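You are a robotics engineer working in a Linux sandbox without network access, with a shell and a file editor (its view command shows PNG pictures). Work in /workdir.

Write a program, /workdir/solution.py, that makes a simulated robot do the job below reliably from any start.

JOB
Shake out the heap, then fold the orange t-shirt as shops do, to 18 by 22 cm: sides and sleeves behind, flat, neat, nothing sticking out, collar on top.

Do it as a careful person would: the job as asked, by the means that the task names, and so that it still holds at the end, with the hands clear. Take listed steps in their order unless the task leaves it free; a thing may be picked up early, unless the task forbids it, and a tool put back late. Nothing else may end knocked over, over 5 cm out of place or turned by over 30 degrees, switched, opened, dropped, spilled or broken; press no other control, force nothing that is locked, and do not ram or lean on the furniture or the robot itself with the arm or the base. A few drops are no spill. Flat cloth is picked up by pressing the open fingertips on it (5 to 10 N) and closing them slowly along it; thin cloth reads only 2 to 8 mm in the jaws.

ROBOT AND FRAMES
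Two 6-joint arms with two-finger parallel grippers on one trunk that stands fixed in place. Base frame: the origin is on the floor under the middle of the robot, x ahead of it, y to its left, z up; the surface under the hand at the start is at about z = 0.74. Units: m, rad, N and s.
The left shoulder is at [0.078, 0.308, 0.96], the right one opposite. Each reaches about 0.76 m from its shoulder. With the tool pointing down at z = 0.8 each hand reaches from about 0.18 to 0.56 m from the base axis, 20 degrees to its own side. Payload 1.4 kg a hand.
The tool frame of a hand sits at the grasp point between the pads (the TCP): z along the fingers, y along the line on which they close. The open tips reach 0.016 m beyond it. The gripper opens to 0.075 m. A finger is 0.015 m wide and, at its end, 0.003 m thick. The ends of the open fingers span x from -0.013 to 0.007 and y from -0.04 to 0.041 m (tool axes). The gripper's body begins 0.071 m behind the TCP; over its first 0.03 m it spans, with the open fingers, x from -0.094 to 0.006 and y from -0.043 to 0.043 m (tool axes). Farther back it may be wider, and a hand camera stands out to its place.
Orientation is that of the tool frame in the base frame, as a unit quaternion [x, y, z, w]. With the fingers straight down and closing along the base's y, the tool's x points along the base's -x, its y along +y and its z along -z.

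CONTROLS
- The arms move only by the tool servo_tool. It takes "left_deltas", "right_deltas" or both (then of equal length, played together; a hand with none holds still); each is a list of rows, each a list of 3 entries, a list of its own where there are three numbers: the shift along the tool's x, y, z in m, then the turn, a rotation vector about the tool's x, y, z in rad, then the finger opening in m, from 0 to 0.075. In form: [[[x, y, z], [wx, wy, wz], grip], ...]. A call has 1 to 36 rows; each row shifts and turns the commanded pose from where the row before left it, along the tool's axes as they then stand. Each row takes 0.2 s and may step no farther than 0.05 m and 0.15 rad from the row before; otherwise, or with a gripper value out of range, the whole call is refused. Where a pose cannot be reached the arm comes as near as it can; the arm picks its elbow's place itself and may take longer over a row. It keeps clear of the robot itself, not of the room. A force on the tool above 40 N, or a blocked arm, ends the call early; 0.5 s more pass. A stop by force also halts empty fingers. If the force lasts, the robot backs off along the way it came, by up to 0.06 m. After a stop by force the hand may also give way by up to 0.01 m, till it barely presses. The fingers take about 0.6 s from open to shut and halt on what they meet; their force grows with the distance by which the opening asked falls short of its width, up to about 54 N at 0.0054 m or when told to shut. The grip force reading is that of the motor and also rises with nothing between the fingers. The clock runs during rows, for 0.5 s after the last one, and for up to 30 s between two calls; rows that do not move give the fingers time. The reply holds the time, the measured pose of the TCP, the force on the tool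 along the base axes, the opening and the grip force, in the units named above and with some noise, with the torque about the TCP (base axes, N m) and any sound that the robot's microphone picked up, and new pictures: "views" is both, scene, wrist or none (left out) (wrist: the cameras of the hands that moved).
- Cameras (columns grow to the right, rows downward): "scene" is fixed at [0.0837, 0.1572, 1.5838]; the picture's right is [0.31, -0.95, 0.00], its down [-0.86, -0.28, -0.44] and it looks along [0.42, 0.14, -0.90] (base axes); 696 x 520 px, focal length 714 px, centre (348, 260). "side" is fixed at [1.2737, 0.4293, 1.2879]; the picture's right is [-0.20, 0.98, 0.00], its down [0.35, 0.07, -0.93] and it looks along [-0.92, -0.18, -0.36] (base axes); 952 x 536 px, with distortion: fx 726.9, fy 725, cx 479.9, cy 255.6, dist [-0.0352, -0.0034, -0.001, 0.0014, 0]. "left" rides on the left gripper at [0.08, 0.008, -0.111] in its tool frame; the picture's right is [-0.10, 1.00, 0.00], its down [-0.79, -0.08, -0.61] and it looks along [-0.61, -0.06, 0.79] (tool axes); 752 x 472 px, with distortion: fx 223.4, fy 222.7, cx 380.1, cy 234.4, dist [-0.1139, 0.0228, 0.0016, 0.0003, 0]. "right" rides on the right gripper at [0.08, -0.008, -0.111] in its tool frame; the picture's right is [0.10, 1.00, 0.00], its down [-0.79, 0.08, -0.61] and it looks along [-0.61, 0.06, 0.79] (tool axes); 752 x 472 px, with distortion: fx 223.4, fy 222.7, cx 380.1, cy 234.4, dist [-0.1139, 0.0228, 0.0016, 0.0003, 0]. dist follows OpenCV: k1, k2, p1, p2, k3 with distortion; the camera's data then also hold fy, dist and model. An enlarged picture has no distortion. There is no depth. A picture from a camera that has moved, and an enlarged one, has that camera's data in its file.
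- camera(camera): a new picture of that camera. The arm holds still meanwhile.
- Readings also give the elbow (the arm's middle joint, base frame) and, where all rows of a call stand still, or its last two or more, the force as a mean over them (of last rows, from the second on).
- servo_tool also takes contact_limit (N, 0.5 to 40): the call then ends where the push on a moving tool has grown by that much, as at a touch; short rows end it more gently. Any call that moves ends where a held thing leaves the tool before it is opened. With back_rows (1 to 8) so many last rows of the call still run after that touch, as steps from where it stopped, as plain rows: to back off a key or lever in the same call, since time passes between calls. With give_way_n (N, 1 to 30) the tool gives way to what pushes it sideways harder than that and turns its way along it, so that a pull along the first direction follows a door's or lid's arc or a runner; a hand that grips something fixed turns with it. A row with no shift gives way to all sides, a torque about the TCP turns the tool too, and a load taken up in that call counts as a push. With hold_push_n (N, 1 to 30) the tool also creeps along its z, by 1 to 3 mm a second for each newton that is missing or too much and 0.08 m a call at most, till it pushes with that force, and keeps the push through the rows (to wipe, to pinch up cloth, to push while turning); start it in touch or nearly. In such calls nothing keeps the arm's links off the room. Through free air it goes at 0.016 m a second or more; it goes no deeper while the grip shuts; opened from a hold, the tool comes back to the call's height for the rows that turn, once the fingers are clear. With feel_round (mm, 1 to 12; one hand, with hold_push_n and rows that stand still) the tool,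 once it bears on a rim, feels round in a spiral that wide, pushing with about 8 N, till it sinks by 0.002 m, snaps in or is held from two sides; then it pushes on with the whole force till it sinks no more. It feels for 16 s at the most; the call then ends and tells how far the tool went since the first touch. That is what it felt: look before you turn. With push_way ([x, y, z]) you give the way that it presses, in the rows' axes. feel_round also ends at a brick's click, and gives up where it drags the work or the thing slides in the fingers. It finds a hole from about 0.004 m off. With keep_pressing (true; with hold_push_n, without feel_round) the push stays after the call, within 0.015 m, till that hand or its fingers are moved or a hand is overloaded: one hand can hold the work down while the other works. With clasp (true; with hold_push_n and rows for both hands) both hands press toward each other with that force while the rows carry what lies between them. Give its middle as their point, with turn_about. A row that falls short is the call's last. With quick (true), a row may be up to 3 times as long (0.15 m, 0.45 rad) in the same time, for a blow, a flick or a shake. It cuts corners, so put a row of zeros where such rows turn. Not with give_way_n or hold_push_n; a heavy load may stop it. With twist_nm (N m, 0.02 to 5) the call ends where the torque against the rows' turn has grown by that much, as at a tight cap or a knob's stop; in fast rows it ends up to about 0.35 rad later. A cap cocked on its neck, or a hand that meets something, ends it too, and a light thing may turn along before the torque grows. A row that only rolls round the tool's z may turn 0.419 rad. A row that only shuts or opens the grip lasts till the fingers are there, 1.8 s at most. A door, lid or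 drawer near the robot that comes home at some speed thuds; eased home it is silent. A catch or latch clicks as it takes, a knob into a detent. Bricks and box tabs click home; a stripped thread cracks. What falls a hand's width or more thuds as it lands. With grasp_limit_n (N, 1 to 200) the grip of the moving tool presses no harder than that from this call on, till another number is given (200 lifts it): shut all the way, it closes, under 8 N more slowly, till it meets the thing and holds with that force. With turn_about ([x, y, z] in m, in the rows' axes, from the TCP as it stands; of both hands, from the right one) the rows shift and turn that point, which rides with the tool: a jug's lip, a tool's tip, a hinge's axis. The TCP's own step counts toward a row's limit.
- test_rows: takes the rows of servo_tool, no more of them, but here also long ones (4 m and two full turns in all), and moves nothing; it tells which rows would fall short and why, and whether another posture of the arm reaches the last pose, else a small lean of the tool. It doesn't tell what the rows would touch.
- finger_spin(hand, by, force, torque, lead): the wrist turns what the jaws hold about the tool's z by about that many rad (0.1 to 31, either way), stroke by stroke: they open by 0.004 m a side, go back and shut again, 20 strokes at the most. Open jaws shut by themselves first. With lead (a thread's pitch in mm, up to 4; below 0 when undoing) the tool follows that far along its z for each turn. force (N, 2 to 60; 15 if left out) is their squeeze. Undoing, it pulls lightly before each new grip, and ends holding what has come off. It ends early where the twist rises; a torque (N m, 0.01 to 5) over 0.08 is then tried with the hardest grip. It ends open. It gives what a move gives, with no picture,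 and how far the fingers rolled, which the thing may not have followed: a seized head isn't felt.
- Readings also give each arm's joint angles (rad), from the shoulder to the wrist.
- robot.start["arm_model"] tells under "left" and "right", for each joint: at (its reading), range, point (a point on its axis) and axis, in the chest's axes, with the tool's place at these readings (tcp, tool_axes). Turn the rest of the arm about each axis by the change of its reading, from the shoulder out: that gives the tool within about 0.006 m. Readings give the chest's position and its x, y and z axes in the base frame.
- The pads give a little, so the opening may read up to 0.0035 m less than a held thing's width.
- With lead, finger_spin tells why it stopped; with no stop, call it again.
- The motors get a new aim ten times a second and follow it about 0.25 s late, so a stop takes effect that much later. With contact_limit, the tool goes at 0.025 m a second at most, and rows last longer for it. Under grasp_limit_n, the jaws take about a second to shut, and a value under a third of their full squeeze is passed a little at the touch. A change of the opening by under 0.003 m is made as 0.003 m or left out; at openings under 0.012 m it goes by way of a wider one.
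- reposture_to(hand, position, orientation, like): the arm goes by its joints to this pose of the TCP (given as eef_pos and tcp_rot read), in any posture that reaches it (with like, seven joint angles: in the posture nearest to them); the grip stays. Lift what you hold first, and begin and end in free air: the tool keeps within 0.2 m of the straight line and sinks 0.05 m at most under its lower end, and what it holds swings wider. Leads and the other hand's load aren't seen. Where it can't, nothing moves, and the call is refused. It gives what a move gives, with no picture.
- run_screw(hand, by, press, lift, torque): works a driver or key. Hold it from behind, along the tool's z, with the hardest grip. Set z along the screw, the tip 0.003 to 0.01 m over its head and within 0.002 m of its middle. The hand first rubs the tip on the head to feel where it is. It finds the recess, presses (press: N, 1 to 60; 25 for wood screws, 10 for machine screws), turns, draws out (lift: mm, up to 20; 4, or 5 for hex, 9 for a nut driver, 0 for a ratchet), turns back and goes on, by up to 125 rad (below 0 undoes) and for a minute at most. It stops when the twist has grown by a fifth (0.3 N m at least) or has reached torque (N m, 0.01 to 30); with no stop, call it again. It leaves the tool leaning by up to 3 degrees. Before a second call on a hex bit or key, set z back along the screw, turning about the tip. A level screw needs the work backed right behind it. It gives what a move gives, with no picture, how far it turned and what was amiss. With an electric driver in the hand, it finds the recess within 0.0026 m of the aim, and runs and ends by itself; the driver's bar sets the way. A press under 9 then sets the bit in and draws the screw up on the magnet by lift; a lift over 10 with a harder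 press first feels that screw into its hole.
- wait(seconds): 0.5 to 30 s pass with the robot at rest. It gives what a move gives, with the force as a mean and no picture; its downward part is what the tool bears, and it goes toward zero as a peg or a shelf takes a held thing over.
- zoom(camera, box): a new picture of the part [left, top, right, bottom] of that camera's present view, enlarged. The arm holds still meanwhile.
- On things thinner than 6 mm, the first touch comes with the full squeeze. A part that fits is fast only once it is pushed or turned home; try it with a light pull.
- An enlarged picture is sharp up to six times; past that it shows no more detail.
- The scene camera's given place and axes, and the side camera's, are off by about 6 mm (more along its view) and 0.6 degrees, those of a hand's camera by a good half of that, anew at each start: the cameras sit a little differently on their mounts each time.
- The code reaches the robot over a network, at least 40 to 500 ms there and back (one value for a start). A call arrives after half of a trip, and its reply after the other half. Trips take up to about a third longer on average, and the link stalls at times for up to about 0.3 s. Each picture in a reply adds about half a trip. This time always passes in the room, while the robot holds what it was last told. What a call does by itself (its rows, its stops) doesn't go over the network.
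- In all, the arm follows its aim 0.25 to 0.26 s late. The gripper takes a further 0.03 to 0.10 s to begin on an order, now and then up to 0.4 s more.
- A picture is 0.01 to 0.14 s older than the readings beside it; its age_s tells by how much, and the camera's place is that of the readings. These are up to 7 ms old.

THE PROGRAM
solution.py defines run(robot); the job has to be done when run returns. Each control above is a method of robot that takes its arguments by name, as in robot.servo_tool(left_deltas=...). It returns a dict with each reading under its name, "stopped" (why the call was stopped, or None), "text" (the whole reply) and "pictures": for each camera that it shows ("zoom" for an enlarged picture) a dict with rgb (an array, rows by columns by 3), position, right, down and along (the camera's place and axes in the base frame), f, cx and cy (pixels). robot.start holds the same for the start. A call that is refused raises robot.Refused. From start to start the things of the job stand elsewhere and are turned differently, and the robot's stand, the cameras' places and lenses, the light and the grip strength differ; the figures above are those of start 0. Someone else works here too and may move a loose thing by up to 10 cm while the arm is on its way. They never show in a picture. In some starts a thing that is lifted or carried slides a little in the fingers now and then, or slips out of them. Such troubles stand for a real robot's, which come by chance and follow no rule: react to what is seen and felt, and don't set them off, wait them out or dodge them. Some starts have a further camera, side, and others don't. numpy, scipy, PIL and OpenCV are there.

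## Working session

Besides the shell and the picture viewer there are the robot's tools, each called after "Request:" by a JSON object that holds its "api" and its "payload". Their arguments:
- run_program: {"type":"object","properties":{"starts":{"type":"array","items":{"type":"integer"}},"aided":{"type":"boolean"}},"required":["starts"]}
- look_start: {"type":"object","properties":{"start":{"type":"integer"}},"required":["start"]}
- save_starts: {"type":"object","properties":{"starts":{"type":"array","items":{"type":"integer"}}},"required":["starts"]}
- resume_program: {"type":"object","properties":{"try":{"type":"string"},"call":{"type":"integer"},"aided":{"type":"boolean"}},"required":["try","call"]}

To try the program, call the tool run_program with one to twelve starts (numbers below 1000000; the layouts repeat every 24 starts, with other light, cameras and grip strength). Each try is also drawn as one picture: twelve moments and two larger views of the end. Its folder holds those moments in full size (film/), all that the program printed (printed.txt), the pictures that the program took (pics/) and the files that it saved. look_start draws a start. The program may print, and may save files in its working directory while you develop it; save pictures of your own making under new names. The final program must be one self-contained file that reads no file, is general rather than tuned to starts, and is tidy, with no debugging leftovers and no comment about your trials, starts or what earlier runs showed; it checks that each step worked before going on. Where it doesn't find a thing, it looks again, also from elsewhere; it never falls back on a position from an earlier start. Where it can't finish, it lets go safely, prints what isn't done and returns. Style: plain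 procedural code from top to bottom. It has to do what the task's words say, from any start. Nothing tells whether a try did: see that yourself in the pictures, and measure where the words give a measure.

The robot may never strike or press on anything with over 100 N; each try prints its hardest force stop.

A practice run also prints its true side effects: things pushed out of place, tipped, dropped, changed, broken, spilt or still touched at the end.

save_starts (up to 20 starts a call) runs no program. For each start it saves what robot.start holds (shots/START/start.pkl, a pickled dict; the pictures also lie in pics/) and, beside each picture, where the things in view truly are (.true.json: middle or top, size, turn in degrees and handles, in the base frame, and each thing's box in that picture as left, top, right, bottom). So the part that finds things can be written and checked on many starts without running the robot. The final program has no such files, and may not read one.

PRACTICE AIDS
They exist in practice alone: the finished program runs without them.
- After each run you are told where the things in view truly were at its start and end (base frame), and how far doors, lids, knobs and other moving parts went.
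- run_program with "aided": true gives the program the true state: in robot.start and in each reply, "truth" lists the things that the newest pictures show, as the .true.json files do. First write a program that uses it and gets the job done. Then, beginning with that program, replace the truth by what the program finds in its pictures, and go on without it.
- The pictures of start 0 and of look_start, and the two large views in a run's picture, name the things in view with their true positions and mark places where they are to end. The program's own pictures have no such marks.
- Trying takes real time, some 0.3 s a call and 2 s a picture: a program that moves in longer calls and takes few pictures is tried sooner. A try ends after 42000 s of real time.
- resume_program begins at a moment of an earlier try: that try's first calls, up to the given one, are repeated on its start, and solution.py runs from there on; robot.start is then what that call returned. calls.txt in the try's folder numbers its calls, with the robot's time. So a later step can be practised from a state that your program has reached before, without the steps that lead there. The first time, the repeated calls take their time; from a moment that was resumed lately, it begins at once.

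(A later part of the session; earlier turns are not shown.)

View /workdir/view/scenes0.png

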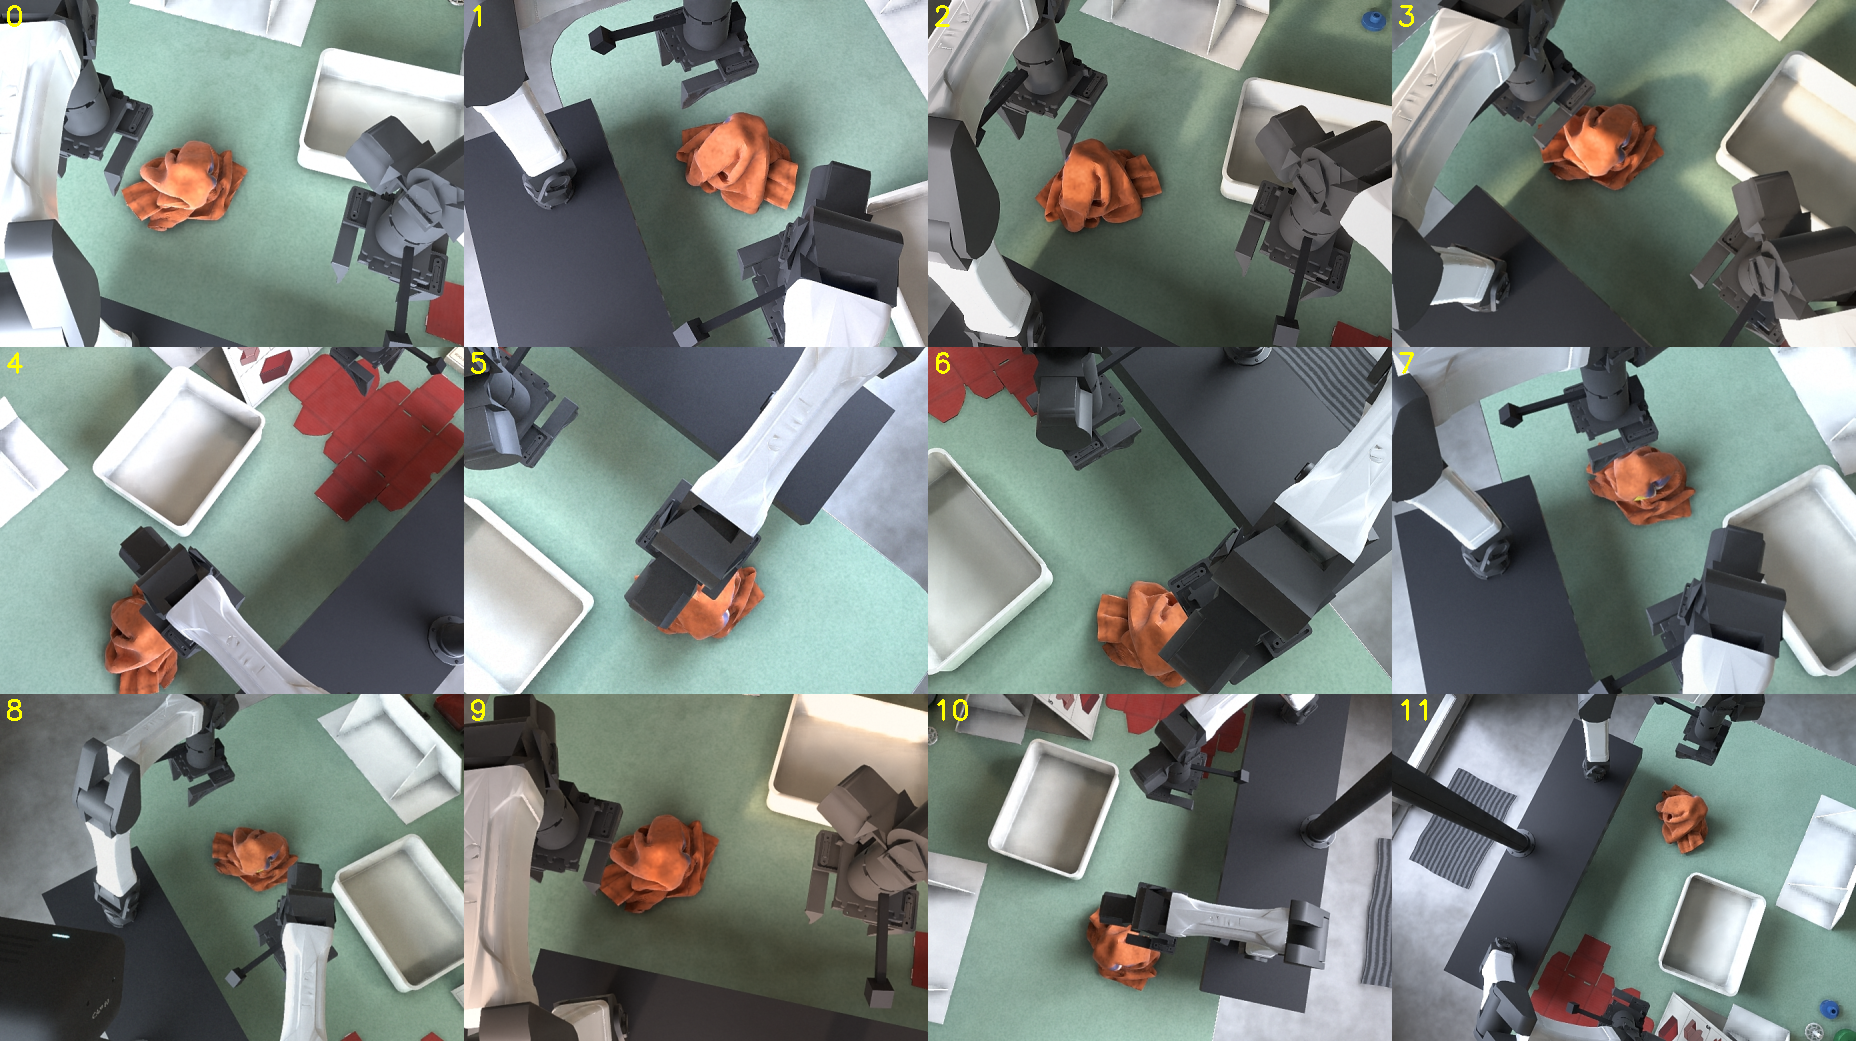

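View /workdir/view/scenes1.png

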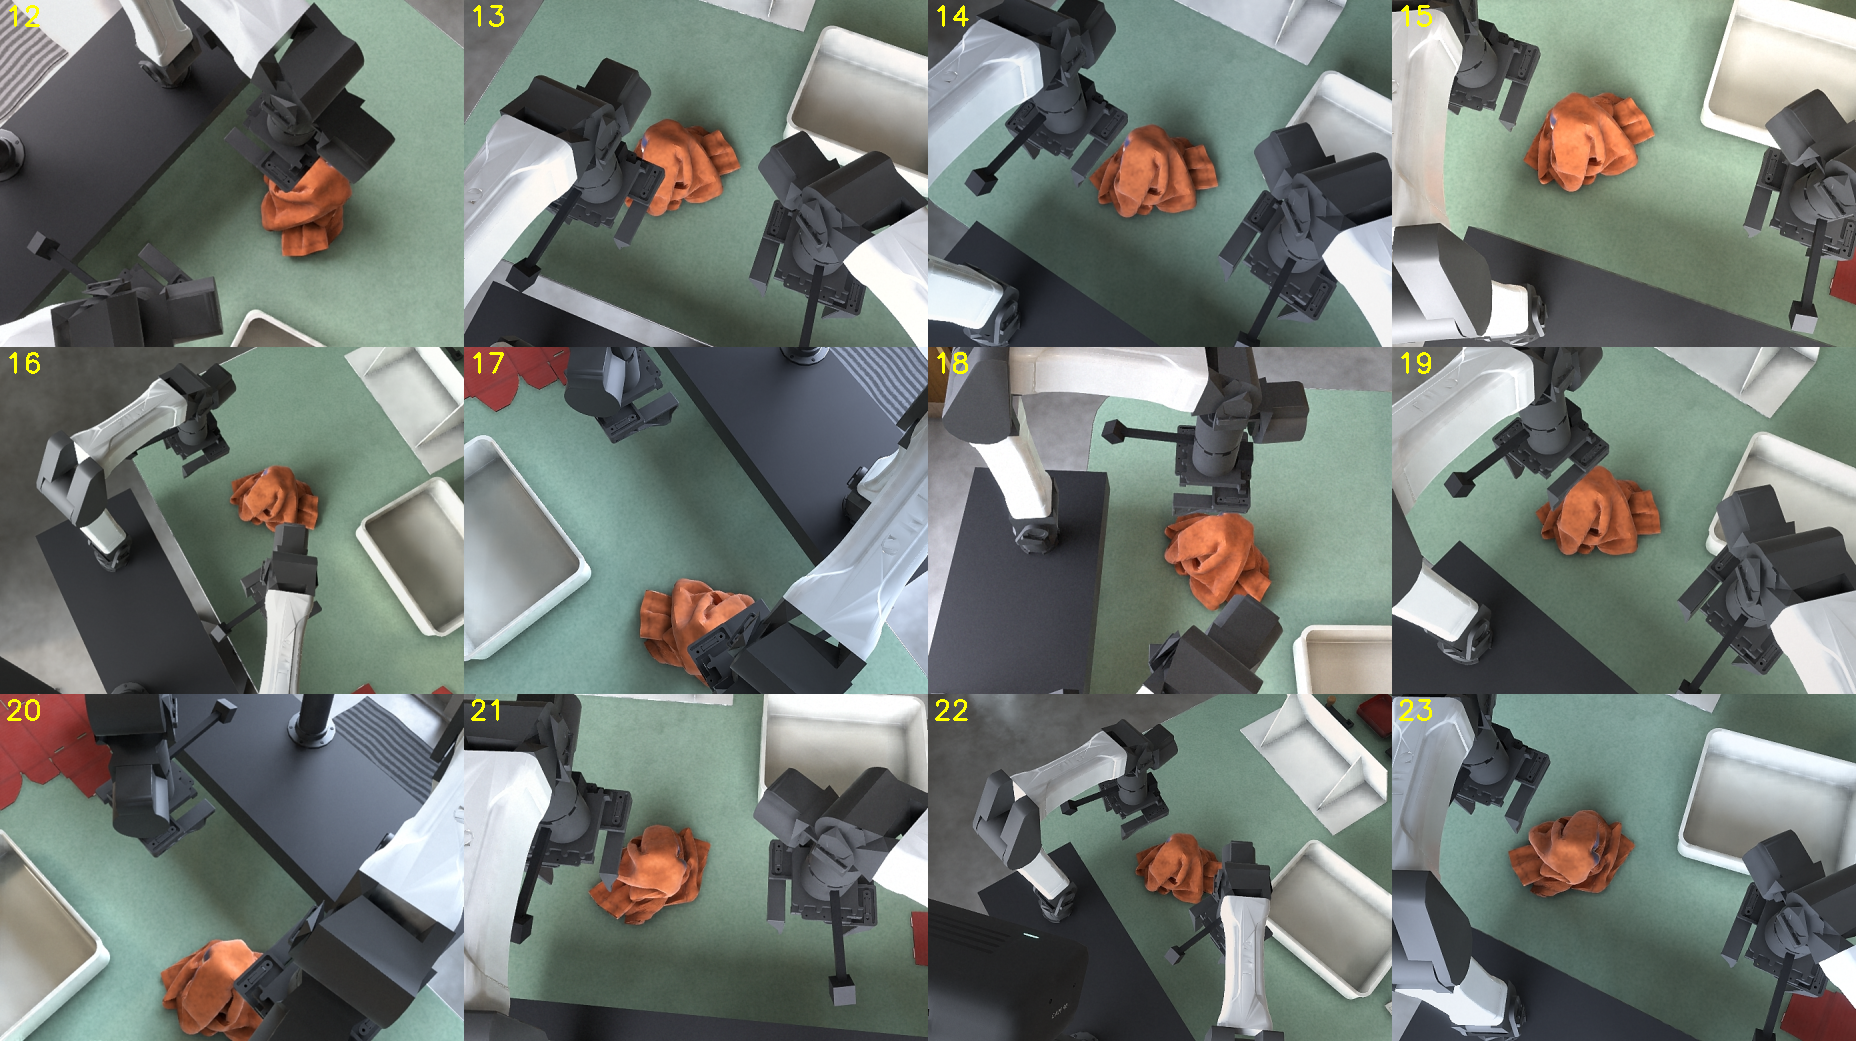

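```bash
cd /workdir; python3 - <<'E'
import pickle, numpy as np, json, cv2
np.set_printoptions(precision=3,suppress=True)
for cam,sz in (('side',(476,268)),('left',(470,295))):
  ims=[]
  for i in range(24):
    s=pickle.load(open(f'shots/{i}/start.pkl','rb'))
    p=s['pictures'][cam]
    if cam=='side': print(i,p['rgb'].shape,p['position'],p['along'],p['f'])
    im=cv2.resize(p['rgb'],sz,interpolation=cv2.INTER_AREA)[:,:,::-1].copy()
    cv2.putText(im,str(i),(5,25),0,0.9,(0,255,255),2)
    ims.append(im)
  cv2.imwrite(f'view/{cam}s.png',np.vstack([np.hstack(ims[r*4:r*4+4]) for r in range(6)]))
for i in range(24):
    names={}
    for cam in ('scene','side','left','right'):
        for x in json.load(open(f'shots/{i}/pics/000_{cam}.true.json'))['things']:
            names[x['name']]=x
    print(i,[(n,x['centre']) for n,x in names.items() if 'mailer' not in n or 'left inner wall' in n])
E
```

```text
0 (536, 952, 3) [1.274 0.429 1.288] [-0.915 -0.182 -0.359] 726.9
1 (536, 952, 3) [1.223 0.29  1.285] [-0.927 -0.107 -0.359] 726.9
2 (536, 952, 3) [0.821 0.552 1.231] [-0.754 -0.459 -0.47 ] 726.9
3 (536, 952, 3) [0.919 0.366 1.128] [-0.934 -0.206 -0.291] 726.9
4 (536, 952, 3) [ 1.201 -0.578  1.409] [-0.752  0.533 -0.388] 726.9
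5 (536, 952, 3) [0.911 0.376 1.22 ] [-0.872 -0.229 -0.433] 726.9
6 (536, 952, 3) [ 0.875 -0.07   1.093] [-0.888  0.407 -0.214] 726.9
7 (536, 952, 3) [0.916 0.45  1.17 ] [-0.888 -0.292 -0.356] 726.9
8 (536, 952, 3) [ 0.856 -0.054  1.204] [-0.833  0.385 -0.397] 726.9
9 (536, 952, 3) [1.219 0.003 1.276] [-0.925  0.175 -0.336] 726.9
10 (536, 952, 3) [0.974 0.149 1.119] [-0.965  0.078 -0.251] 726.9
11 (536, 952, 3) [-0.345  0.525  1.235] [ 0.823 -0.445 -0.352] 726.9
12 (536, 952, 3) [0.834 0.498 1.196] [-0.792 -0.445 -0.418] 726.9
13 (536, 952, 3) [0.99  0.394 1.062] [-0.932 -0.306 -0.193] 676.0
14 (536, 952, 3) [ 0.921 -0.068  1.115] [-0.903  0.345 -0.256] 726.9
15 (536, 952, 3) [ 0.8   -0.145  1.168] [-0.798  0.51  -0.32 ] 726.9
16 (536, 952, 3) [0.974 0.403 1.102] [-0.933 -0.246 -0.261] 685.7
17 (536, 952, 3) [0.821 0.562 1.121] [-0.814 -0.501 -0.294] 688.9
18 (536, 952, 3) [0.931 0.347 1.072] [-0.953 -0.226 -0.202] 703.0
19 (536, 952, 3) [0.909 0.033 1.169] [-0.917  0.227 -0.329] 726.9
20 (536, 952, 3) [0.749 0.615 1.078] [-0.742 -0.633 -0.22 ] 679.4
21 (536, 952, 3) [0.926 0.173 1.206] [-0.907 -0.01  -0.421] 726.9
22 (536, 952, 3) [0.891 0.368 1.091] [-0.938 -0.251 -0.24 ] 687.2
23 (536, 952, 3) [-0.303  0.454  1.222] [ 0.873 -0.326 -0.364] 726.9
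0 [('orange t-shirt', [0.417, 0.351, 0.772]), ('red mailer left inner wall', [0.34, -0.158, 0.741]), ('enamel basin', [0.654, 0.015, 0.78])]
1 [('orange t-shirt', [0.373, 0.269, 0.772]), ('red mailer left inner wall', [0.29, -0.258, 0.741]), ('enamel basin', [0.627, -0.062, 0.78])]
2 [('orange t-shirt', [0.373, 0.369, 0.772]), ('red mailer left inner wall', [0.29, -0.158, 0.741]), ('enamel basin', [0.61, 0.02, 0.78])]
3 [('orange t-shirt', [0.367, 0.351, 0.772]), ('red mailer left inner wall', [0.29, -0.158, 0.741]), ('enamel basin', [0.62, 0.03, 0.78])]
4 [('orange t-shirt', [0.367, 0.401, 0.772])]
5 [('orange t-shirt', [0.373, 0.369, 0.772]), ('red mailer left inner wall', [0.29, -0.158, 0.741]), ('enamel basin', [0.613, 0.067, 0.78])]
6 [('orange t-shirt', [0.373, 0.319, 0.772]), ('red mailer left inner wall', [0.29, -0.208, 0.741]), ('enamel basin', [0.61, -0.006, 0.78])]
7 [('orange t-shirt', [0.367, 0.401, 0.772]), ('red mailer left inner wall', [0.29, -0.108, 0.741]), ('enamel basin', [0.61, 0.116, 0.78])]
8 [('orange t-shirt', [0.417, 0.301, 0.772]), ('red mailer left inner wall', [0.34, -0.208, 0.741]), ('enamel basin', [0.652, -0.019, 0.78])]
9 [('orange t-shirt', [0.367, 0.301, 0.772]), ('red mailer left inner wall', [0.29, -0.208, 0.741]), ('enamel basin', [0.625, -0.037, 0.78])]
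10 [('orange t-shirt', [0.373, 0.369, 0.772]), ('red mailer left inner wall', [0.29, -0.158, 0.741]), ('enamel basin', [0.617, 0.058, 0.78])]
11 [('orange t-shirt', [0.373, 0.319, 0.772]), ('red mailer left inner wall', [0.29, -0.208, 0.741]), ('leaflet', [0.679, -0.43, 0.873])]
12 [('orange t-shirt', [0.373, 0.319, 0.772]), ('red mailer left inner wall', [0.29, -0.208, 0.741]), ('enamel basin', [0.593, -0.023, 0.78])]
13 [('orange t-shirt', [0.473, 0.269, 0.772]), ('red mailer left inner wall', [0.39, -0.258, 0.741])]
14 [('orange t-shirt', [0.423, 0.269, 0.772]), ('red mailer left inner wall', [0.34, -0.258, 0.741]), ('enamel basin', [0.646, -0.064, 0.78])]
15 [('orange t-shirt', [0.373, 0.319, 0.772]), ('red mailer left inner wall', [0.29, -0.208, 0.741]), ('enamel basin', [0.587, -0.022, 0.78])]
16 [('orange t-shirt', [0.473, 0.269, 0.772]), ('red mailer left inner wall', [0.39, -0.258, 0.741])]
17 [('orange t-shirt', [0.373, 0.319, 0.772]), ('red mailer left inner wall', [0.29, -0.208, 0.741]), ('enamel basin', [0.618, -0.012, 0.78])]
18 [('orange t-shirt', [0.373, 0.319, 0.772]), ('red mailer left inner wall', [0.29, -0.208, 0.741]), ('enamel basin', [0.631, 0.022, 0.78])]
19 [('orange t-shirt', [0.373, 0.319, 0.772]), ('red mailer left inner wall', [0.29, -0.208, 0.741]), ('enamel basin', [0.594, -0.006, 0.78])]
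20 [('orange t-shirt', [0.367, 0.251, 0.772]), ('red mailer left inner wall', [0.29, -0.258, 0.741]), ('enamel basin', [0.616, -0.065, 0.78])]
21 [('orange t-shirt', [0.417, 0.251, 0.772]), ('red mailer left inner wall', [0.34, -0.258, 0.741])]
22 [('orange t-shirt', [0.373, 0.269, 0.772]), ('red mailer left inner wall', [0.29, -0.258, 0.741]), ('enamel basin', [0.602, -0.046, 0.78])]
23 [('orange t-shirt', [0.367, 0.351, 0.772]), ('red mailer left inner wall', [0.29, -0.158, 0.741]), ('enamel basin', [0.598, 0.039, 0.78])]
```

View /workdir/view/sides.png

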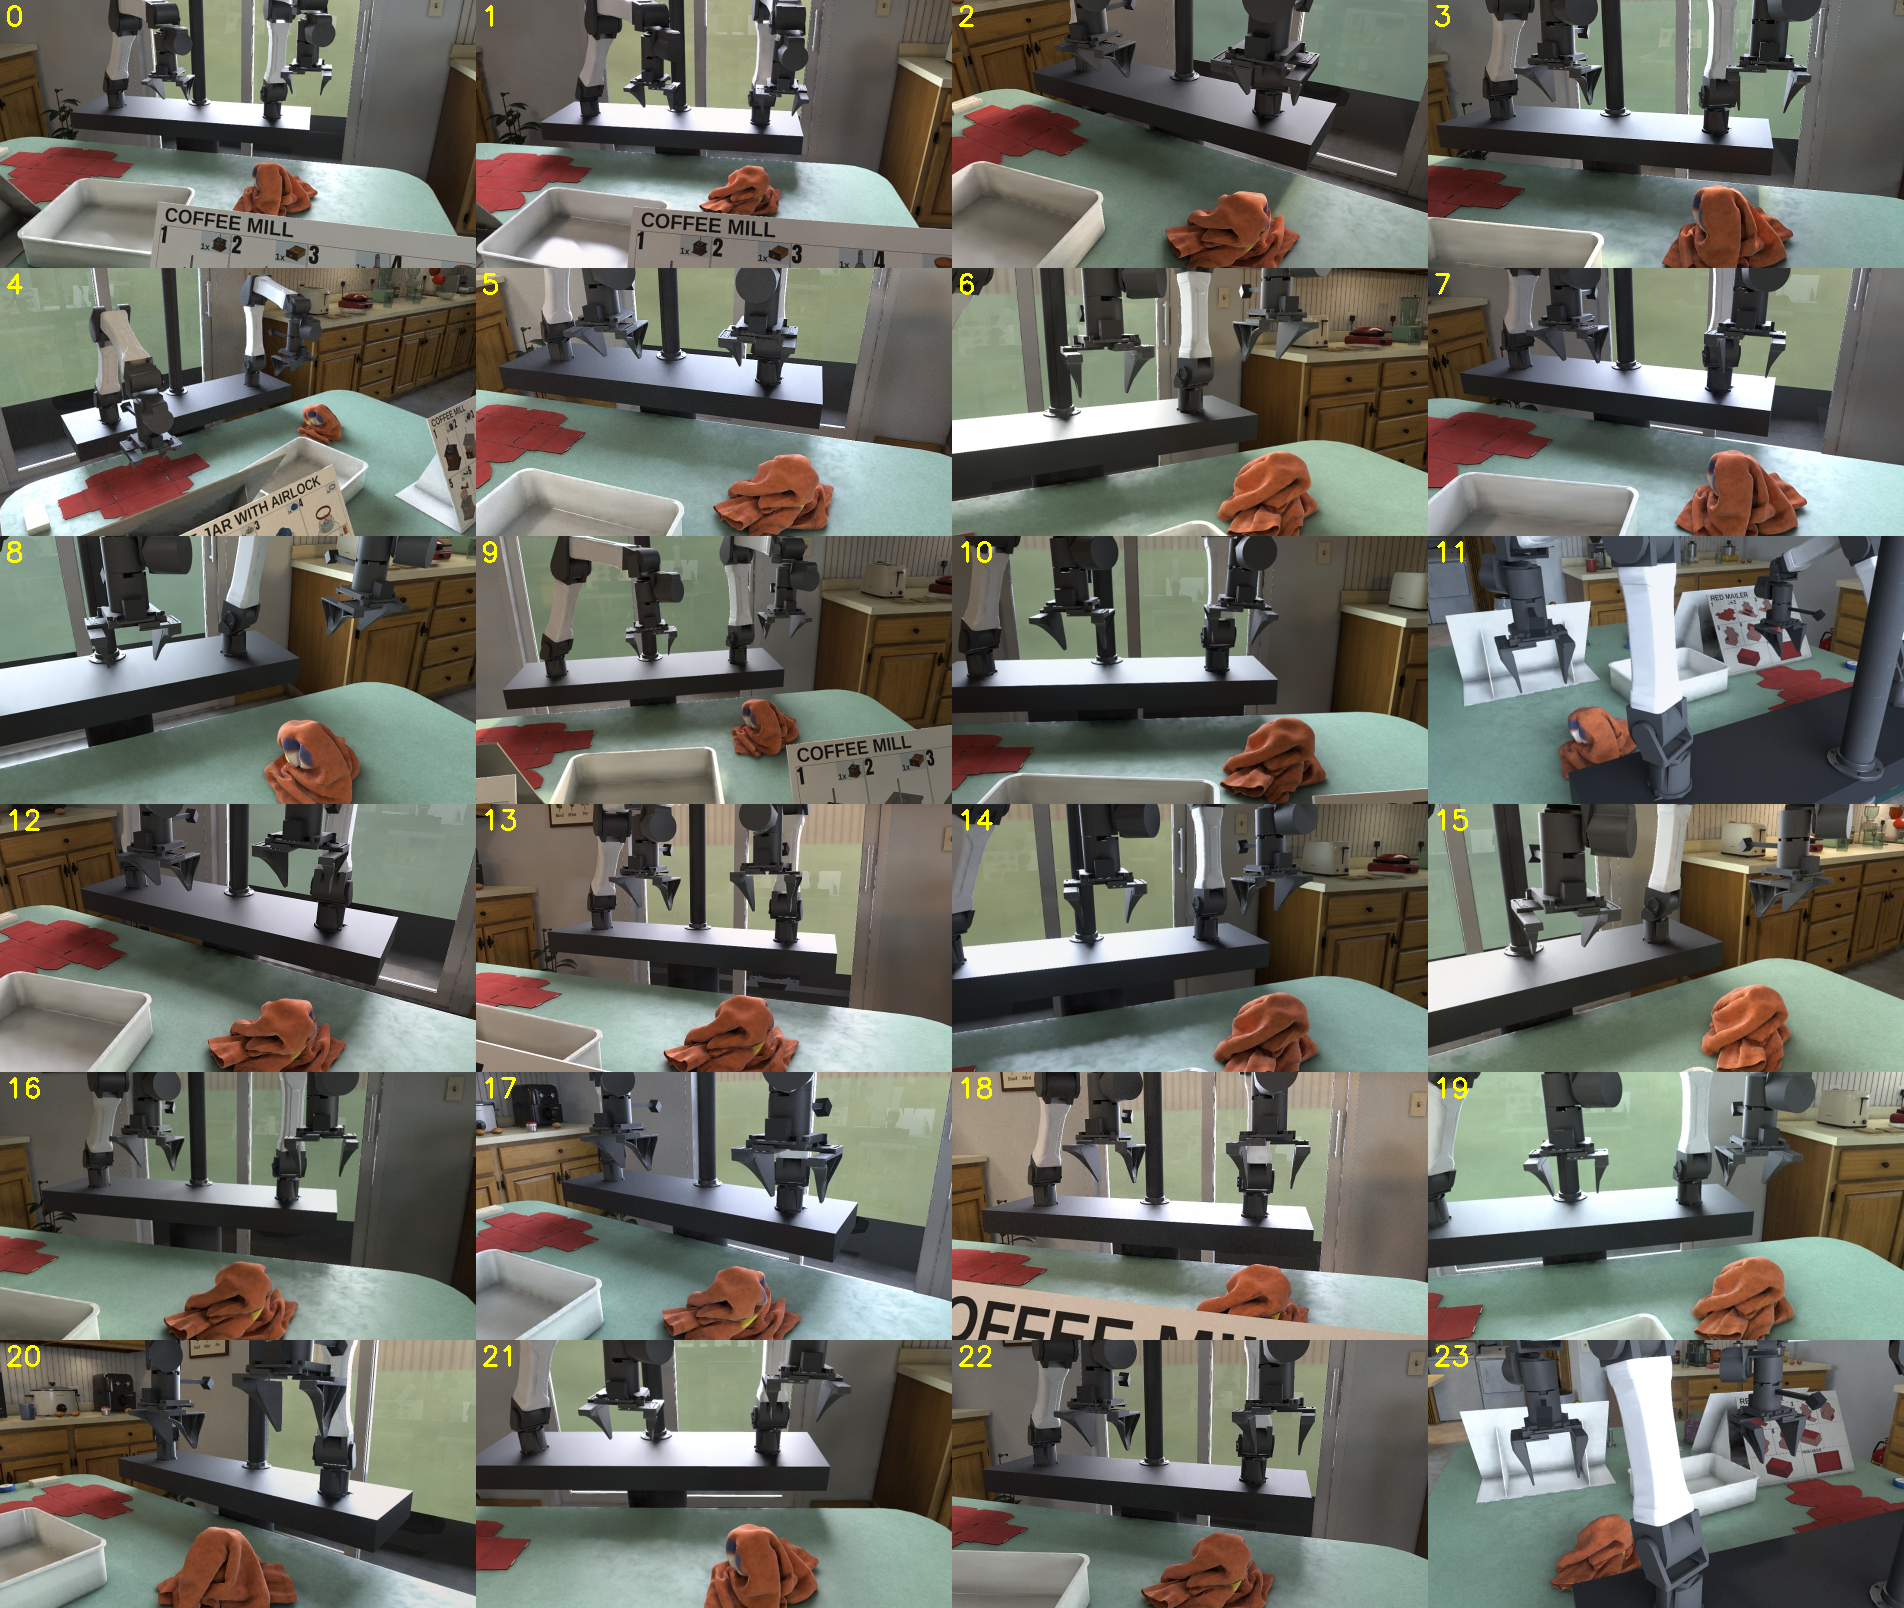

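View /workdir/view/lefts.png

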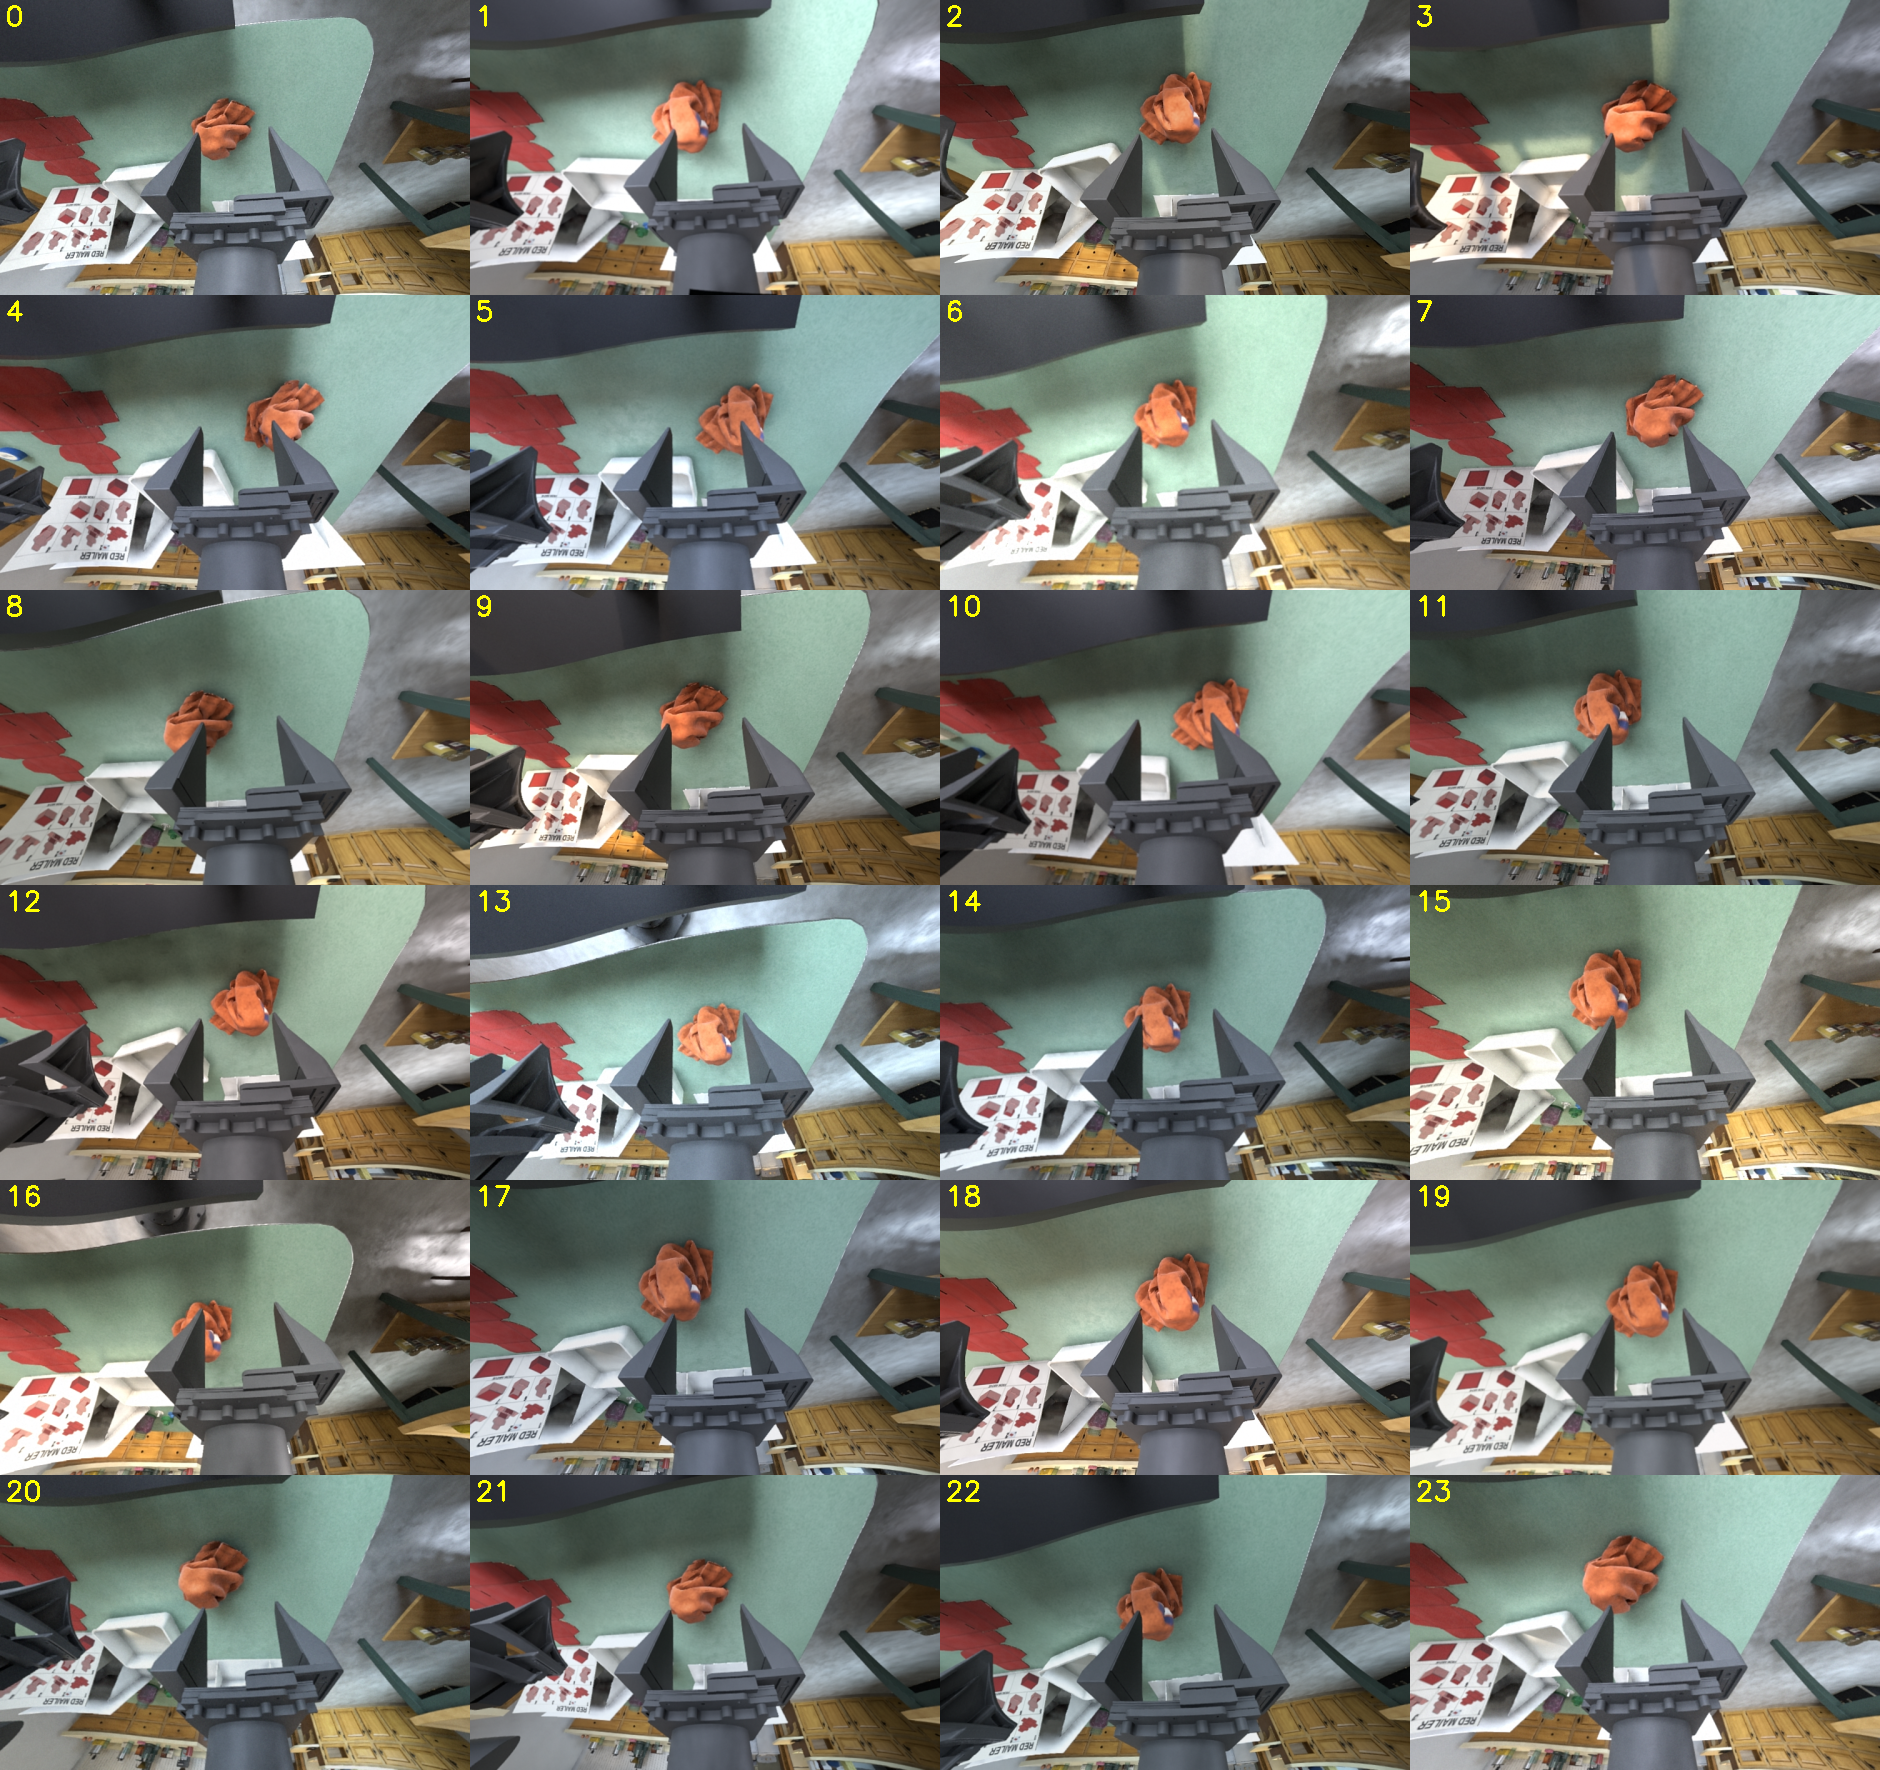

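```bash
cd /workdir/dev; cat > kin.py <<'E'
import numpy as np, pickle
from scipy.spatial.transform import Rotation as Rot
np.set_printoptions(precision=4,suppress=True,linewidth=150)
s=pickle.load(open('/workdir/shots/0/start.pkl','rb'))
def fk(m,q,chest=np.array([0,0,0.96])):
    R=np.eye(3);t=np.zeros(3);pts=[];ax=[]
    for i in range(7):
        a=np.array(m['axis'][i]);p=np.array(m['point'][i])
        pts.append(R@p+t+chest);ax.append(R@a)
        if np.linalg.norm(a)<.5: continue
        r=Rot.from_rotvec(a/np.linalg.norm(a)*(q[i]-m['at'][i])).as_matrix()
        t=t+R@(p-r@p);R=R@r
    return R@np.array(m['tcp'])+t+chest,R@np.array(m['tool_axes']).T,np.array(pts),np.array(ax)
if __name__=='__main__':
    for h in ('left','right'):
        m=s['arm_model'][h]
        p,R,pts,ax=fk(m,[0,0,0,np.pi/2,np.pi/2,np.pi/2,0])
        print(h,p,'\n',R,'\n',pts,'\n',ax)
    for i in range(1,24,4):
        s2=pickle.load(open(f'/workdir/shots/{i}/start.pkl','rb'))
        for h in ('left','right'):
            p,R,_,_=fk(s['arm_model'][h],s2[h+'_joint angles'])
            print(p-np.array(s2[h+'_eef_pos']),(Rot.from_matrix(R)*Rot.from_quat(s2[h+'_tcp_rot']).inv()).as_rotvec())
E
python3 kin.py; cd ..; python3 - <<'E'
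import pickle,cv2,numpy as np
s=pickle.load(open('shots/8/start.pkl','rb'))
a=s['pictures']['side']['rgb'][:,:,::-1]
s=pickle.load(open('shots/9/start.pkl','rb'))
b=s['pictures']['side']['rgb'][:,:,::-1]
cv2.imwrite('view/a.png',np.vstack([a,b]))
E
```

```text
left [0.281  0.2999 1.0437] 
 [[-1.      0.0001 -0.0001]
 [ 0.0001  1.     -0.    ]
 [ 0.0002 -0.     -1.    ]] 
 [[0.06   0.3    0.9191]
 [0.08   0.3    0.96  ]
 [0.08   0.3    0.96  ]
 [0.0801 0.3    1.224 ]
 [0.325  0.2999 1.284 ]
 [0.3645 0.3    1.2099]
 [0.3251 0.3    1.1747]] 
 [[ 0.      0.     -1.    ]
 [ 0.0001  1.      0.    ]
 [ 0.      0.      0.    ]
 [ 0.0001  1.      0.    ]
 [ 0.0001  1.      0.    ]
 [ 1.     -0.0001 -0.0002]
 [ 0.0001  0.      1.    ]]
right [ 0.281  -0.3     1.0437] 
 [[-1.     -0.0001 -0.0002]
 [-0.0001  1.      0.    ]
 [ 0.0002  0.     -1.    ]] 
 [[ 0.06   -0.3     0.9191]
 [ 0.0799 -0.3     0.96  ]
 [ 0.0799 -0.3     0.96  ]
 [ 0.0801 -0.3     1.224 ]
 [ 0.325  -0.3     1.284 ]
 [ 0.3645 -0.3     1.2101]
 [ 0.325  -0.3     1.1747]] 
 [[ 0.      0.      1.    ]
 [-0.0001  1.      0.    ]
 [ 0.      0.      0.    ]
 [-0.0001  1.     -0.    ]
 [-0.0001  1.      0.    ]
 [-1.     -0.0001  0.0002]
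 [-0.0002  0.     -1.    ]]
[ 0.      0.0001 -0.    ] [-0.0025  0.0001 -0.0001]
[-0.0001 -0.0002 -0.0001] [-0.0018  0.     -0.0009]
[-0.0003 -0.0001 -0.    ] [-0.0008  0.0006 -0.    ]
[-0.      0.0005  0.0003] [ 0.0019 -0.0016  0.0001]
[-0.0004  0.0003 -0.0001] [-0.0001  0.0012 -0.0001]
[ 0.0002  0.     -0.    ] [ 0.0003 -0.0011 -0.0029]
[-0.     -0.0002 -0.    ] [0.0002 0.0007 0.0009]
[ 0.0002 -0.     -0.0004] [-0.0009  0.0006 -0.0009]
[-0.0005  0.0001  0.0001] [-0.001   0.0012  0.0009]
[0.0002 0.0001 0.0001] [ 0.0005 -0.0014  0.0001]
[-0.0001 -0.0001 -0.0004] [-0.001  -0.0003 -0.0011]
[-0.0002 -0.     -0.0001] [0.0006 0.0011 0.0001]
```

View /workdir/view/a.png

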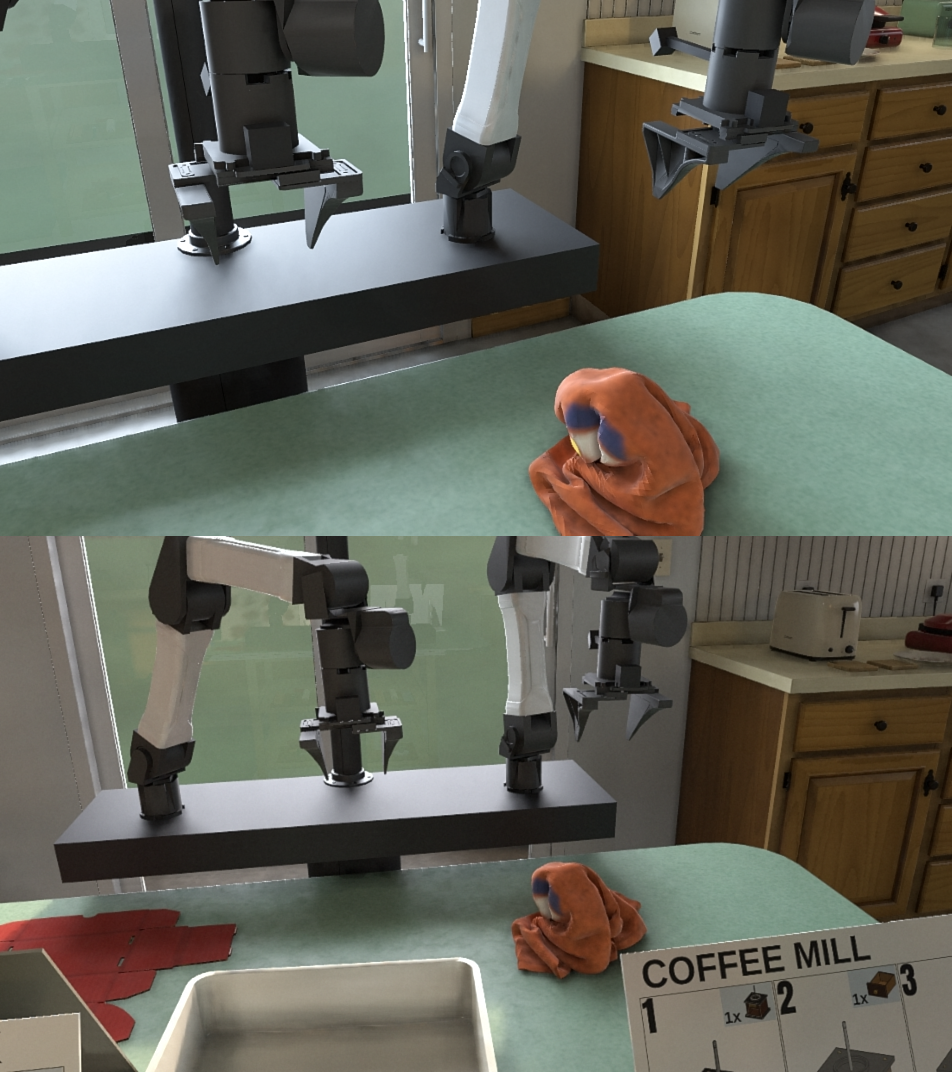

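```bash
cd /workdir; cat > solution.py <<'E'
import numpy as np, time, os, json
from scipy.spatial.transform import Rotation as Rot
np.set_printoptions(precision=4,suppress=True,linewidth=150)
CMD={}
def down(yaw=0,tilt=0):
    return (Rot.from_euler('z',yaw)*Rot.from_euler('y',np.pi-tilt)).as_matrix()
def rows_to(hand,p,R,g,n):
    p0,R0,g0=CMD[hand]; rv=Rot.from_matrix(R0.T@R).as_rotvec(); rows=[]; Rk=R0
    for k in range(n):
        rows.append([list(map(float,Rk.T@(p-p0)/n)),list(map(float,rv/n)),float(g)])
        Rk=Rk@Rot.from_rotvec(rv/n).as_matrix()
    CMD[hand]=(p,R,g); return rows
def go(robot,views='none',step=0.045,**kw):
    tg={h:kw.pop(h) for h in ('left','right') if h in kw}
    n=1
    for h,(p,R,g) in tg.items():
        n=max(n,int(np.ceil(np.linalg.norm(np.array(p)-CMD[h][0])/step)),int(np.ceil(Rot.from_matrix(CMD[h][1].T@R).magnitude()/0.14)))
    t=time.time()
    r=robot.servo_tool(views=views,**{h+'_deltas':rows_to(h,np.array(p,float),R,g,n) for h,(p,R,g) in tg.items()},**kw)
    print('rows',n,'t',r['t'],'real',round(time.time()-t,1),r['stopped'])
    for h in tg: print('  ',h,'err',np.array(r[h+'_eef_pos'])-CMD[h][0],(Rot.from_quat(r[h+'_tcp_rot'])*Rot.from_matrix(CMD[h][1]).inv()).as_rotvec(),r[h+'_ft_force'],r[h+'_width'],r[h+'_finger_force'])
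    return r
def shirt(r):
    t=r['truth']
    t=t['things'] if isinstance(t,dict) and 'things' in t else t
    return [x for x in t if 'shirt' in x['name']][0]
def run(robot):
    s=robot.start
    print(os.getcwd(), s['truth'])
    for h in ('left','right'):
        CMD[h]=(np.array(s[h+'_eef_pos']),Rot.from_quat(s[h+'_tcp_rot']).as_matrix(),0.075)
    c=np.array(shirt(s)['centre'])
    r=go(robot,left=([0.2,0.55,0.98],down(1.0),0.075),right=([0.3,-0.25,0.98],down(0),0.075),views='both')
    print(r['text']); print(list(r['pictures']))
    r=go(robot,left=([c[0],c[1],0.93],down(0),0.075),views='wrist')
    r=go(robot,left=([c[0],c[1],0.81],down(0),0.075),views='wrist')
    r=go(robot,left=([c[0],c[1],0.81],down(0),0.0))
    r=go(robot,left=([c[0],c[1],1.0],down(0),0.0))
    r=go(robot,left=([0.42,0.25,1.25],down(0,1.2),0.0),views='both')
    print(r['text']); print(r['truth'])
    t=time.time(); r=robot.camera(camera='side'); print(time.time()-t, r['t'], r['text'])
    r=go(robot,right=([0.35,-0.1,1.0],down(1.4,0.9),0.075),views='both')
E
```

```text
(no output)
```

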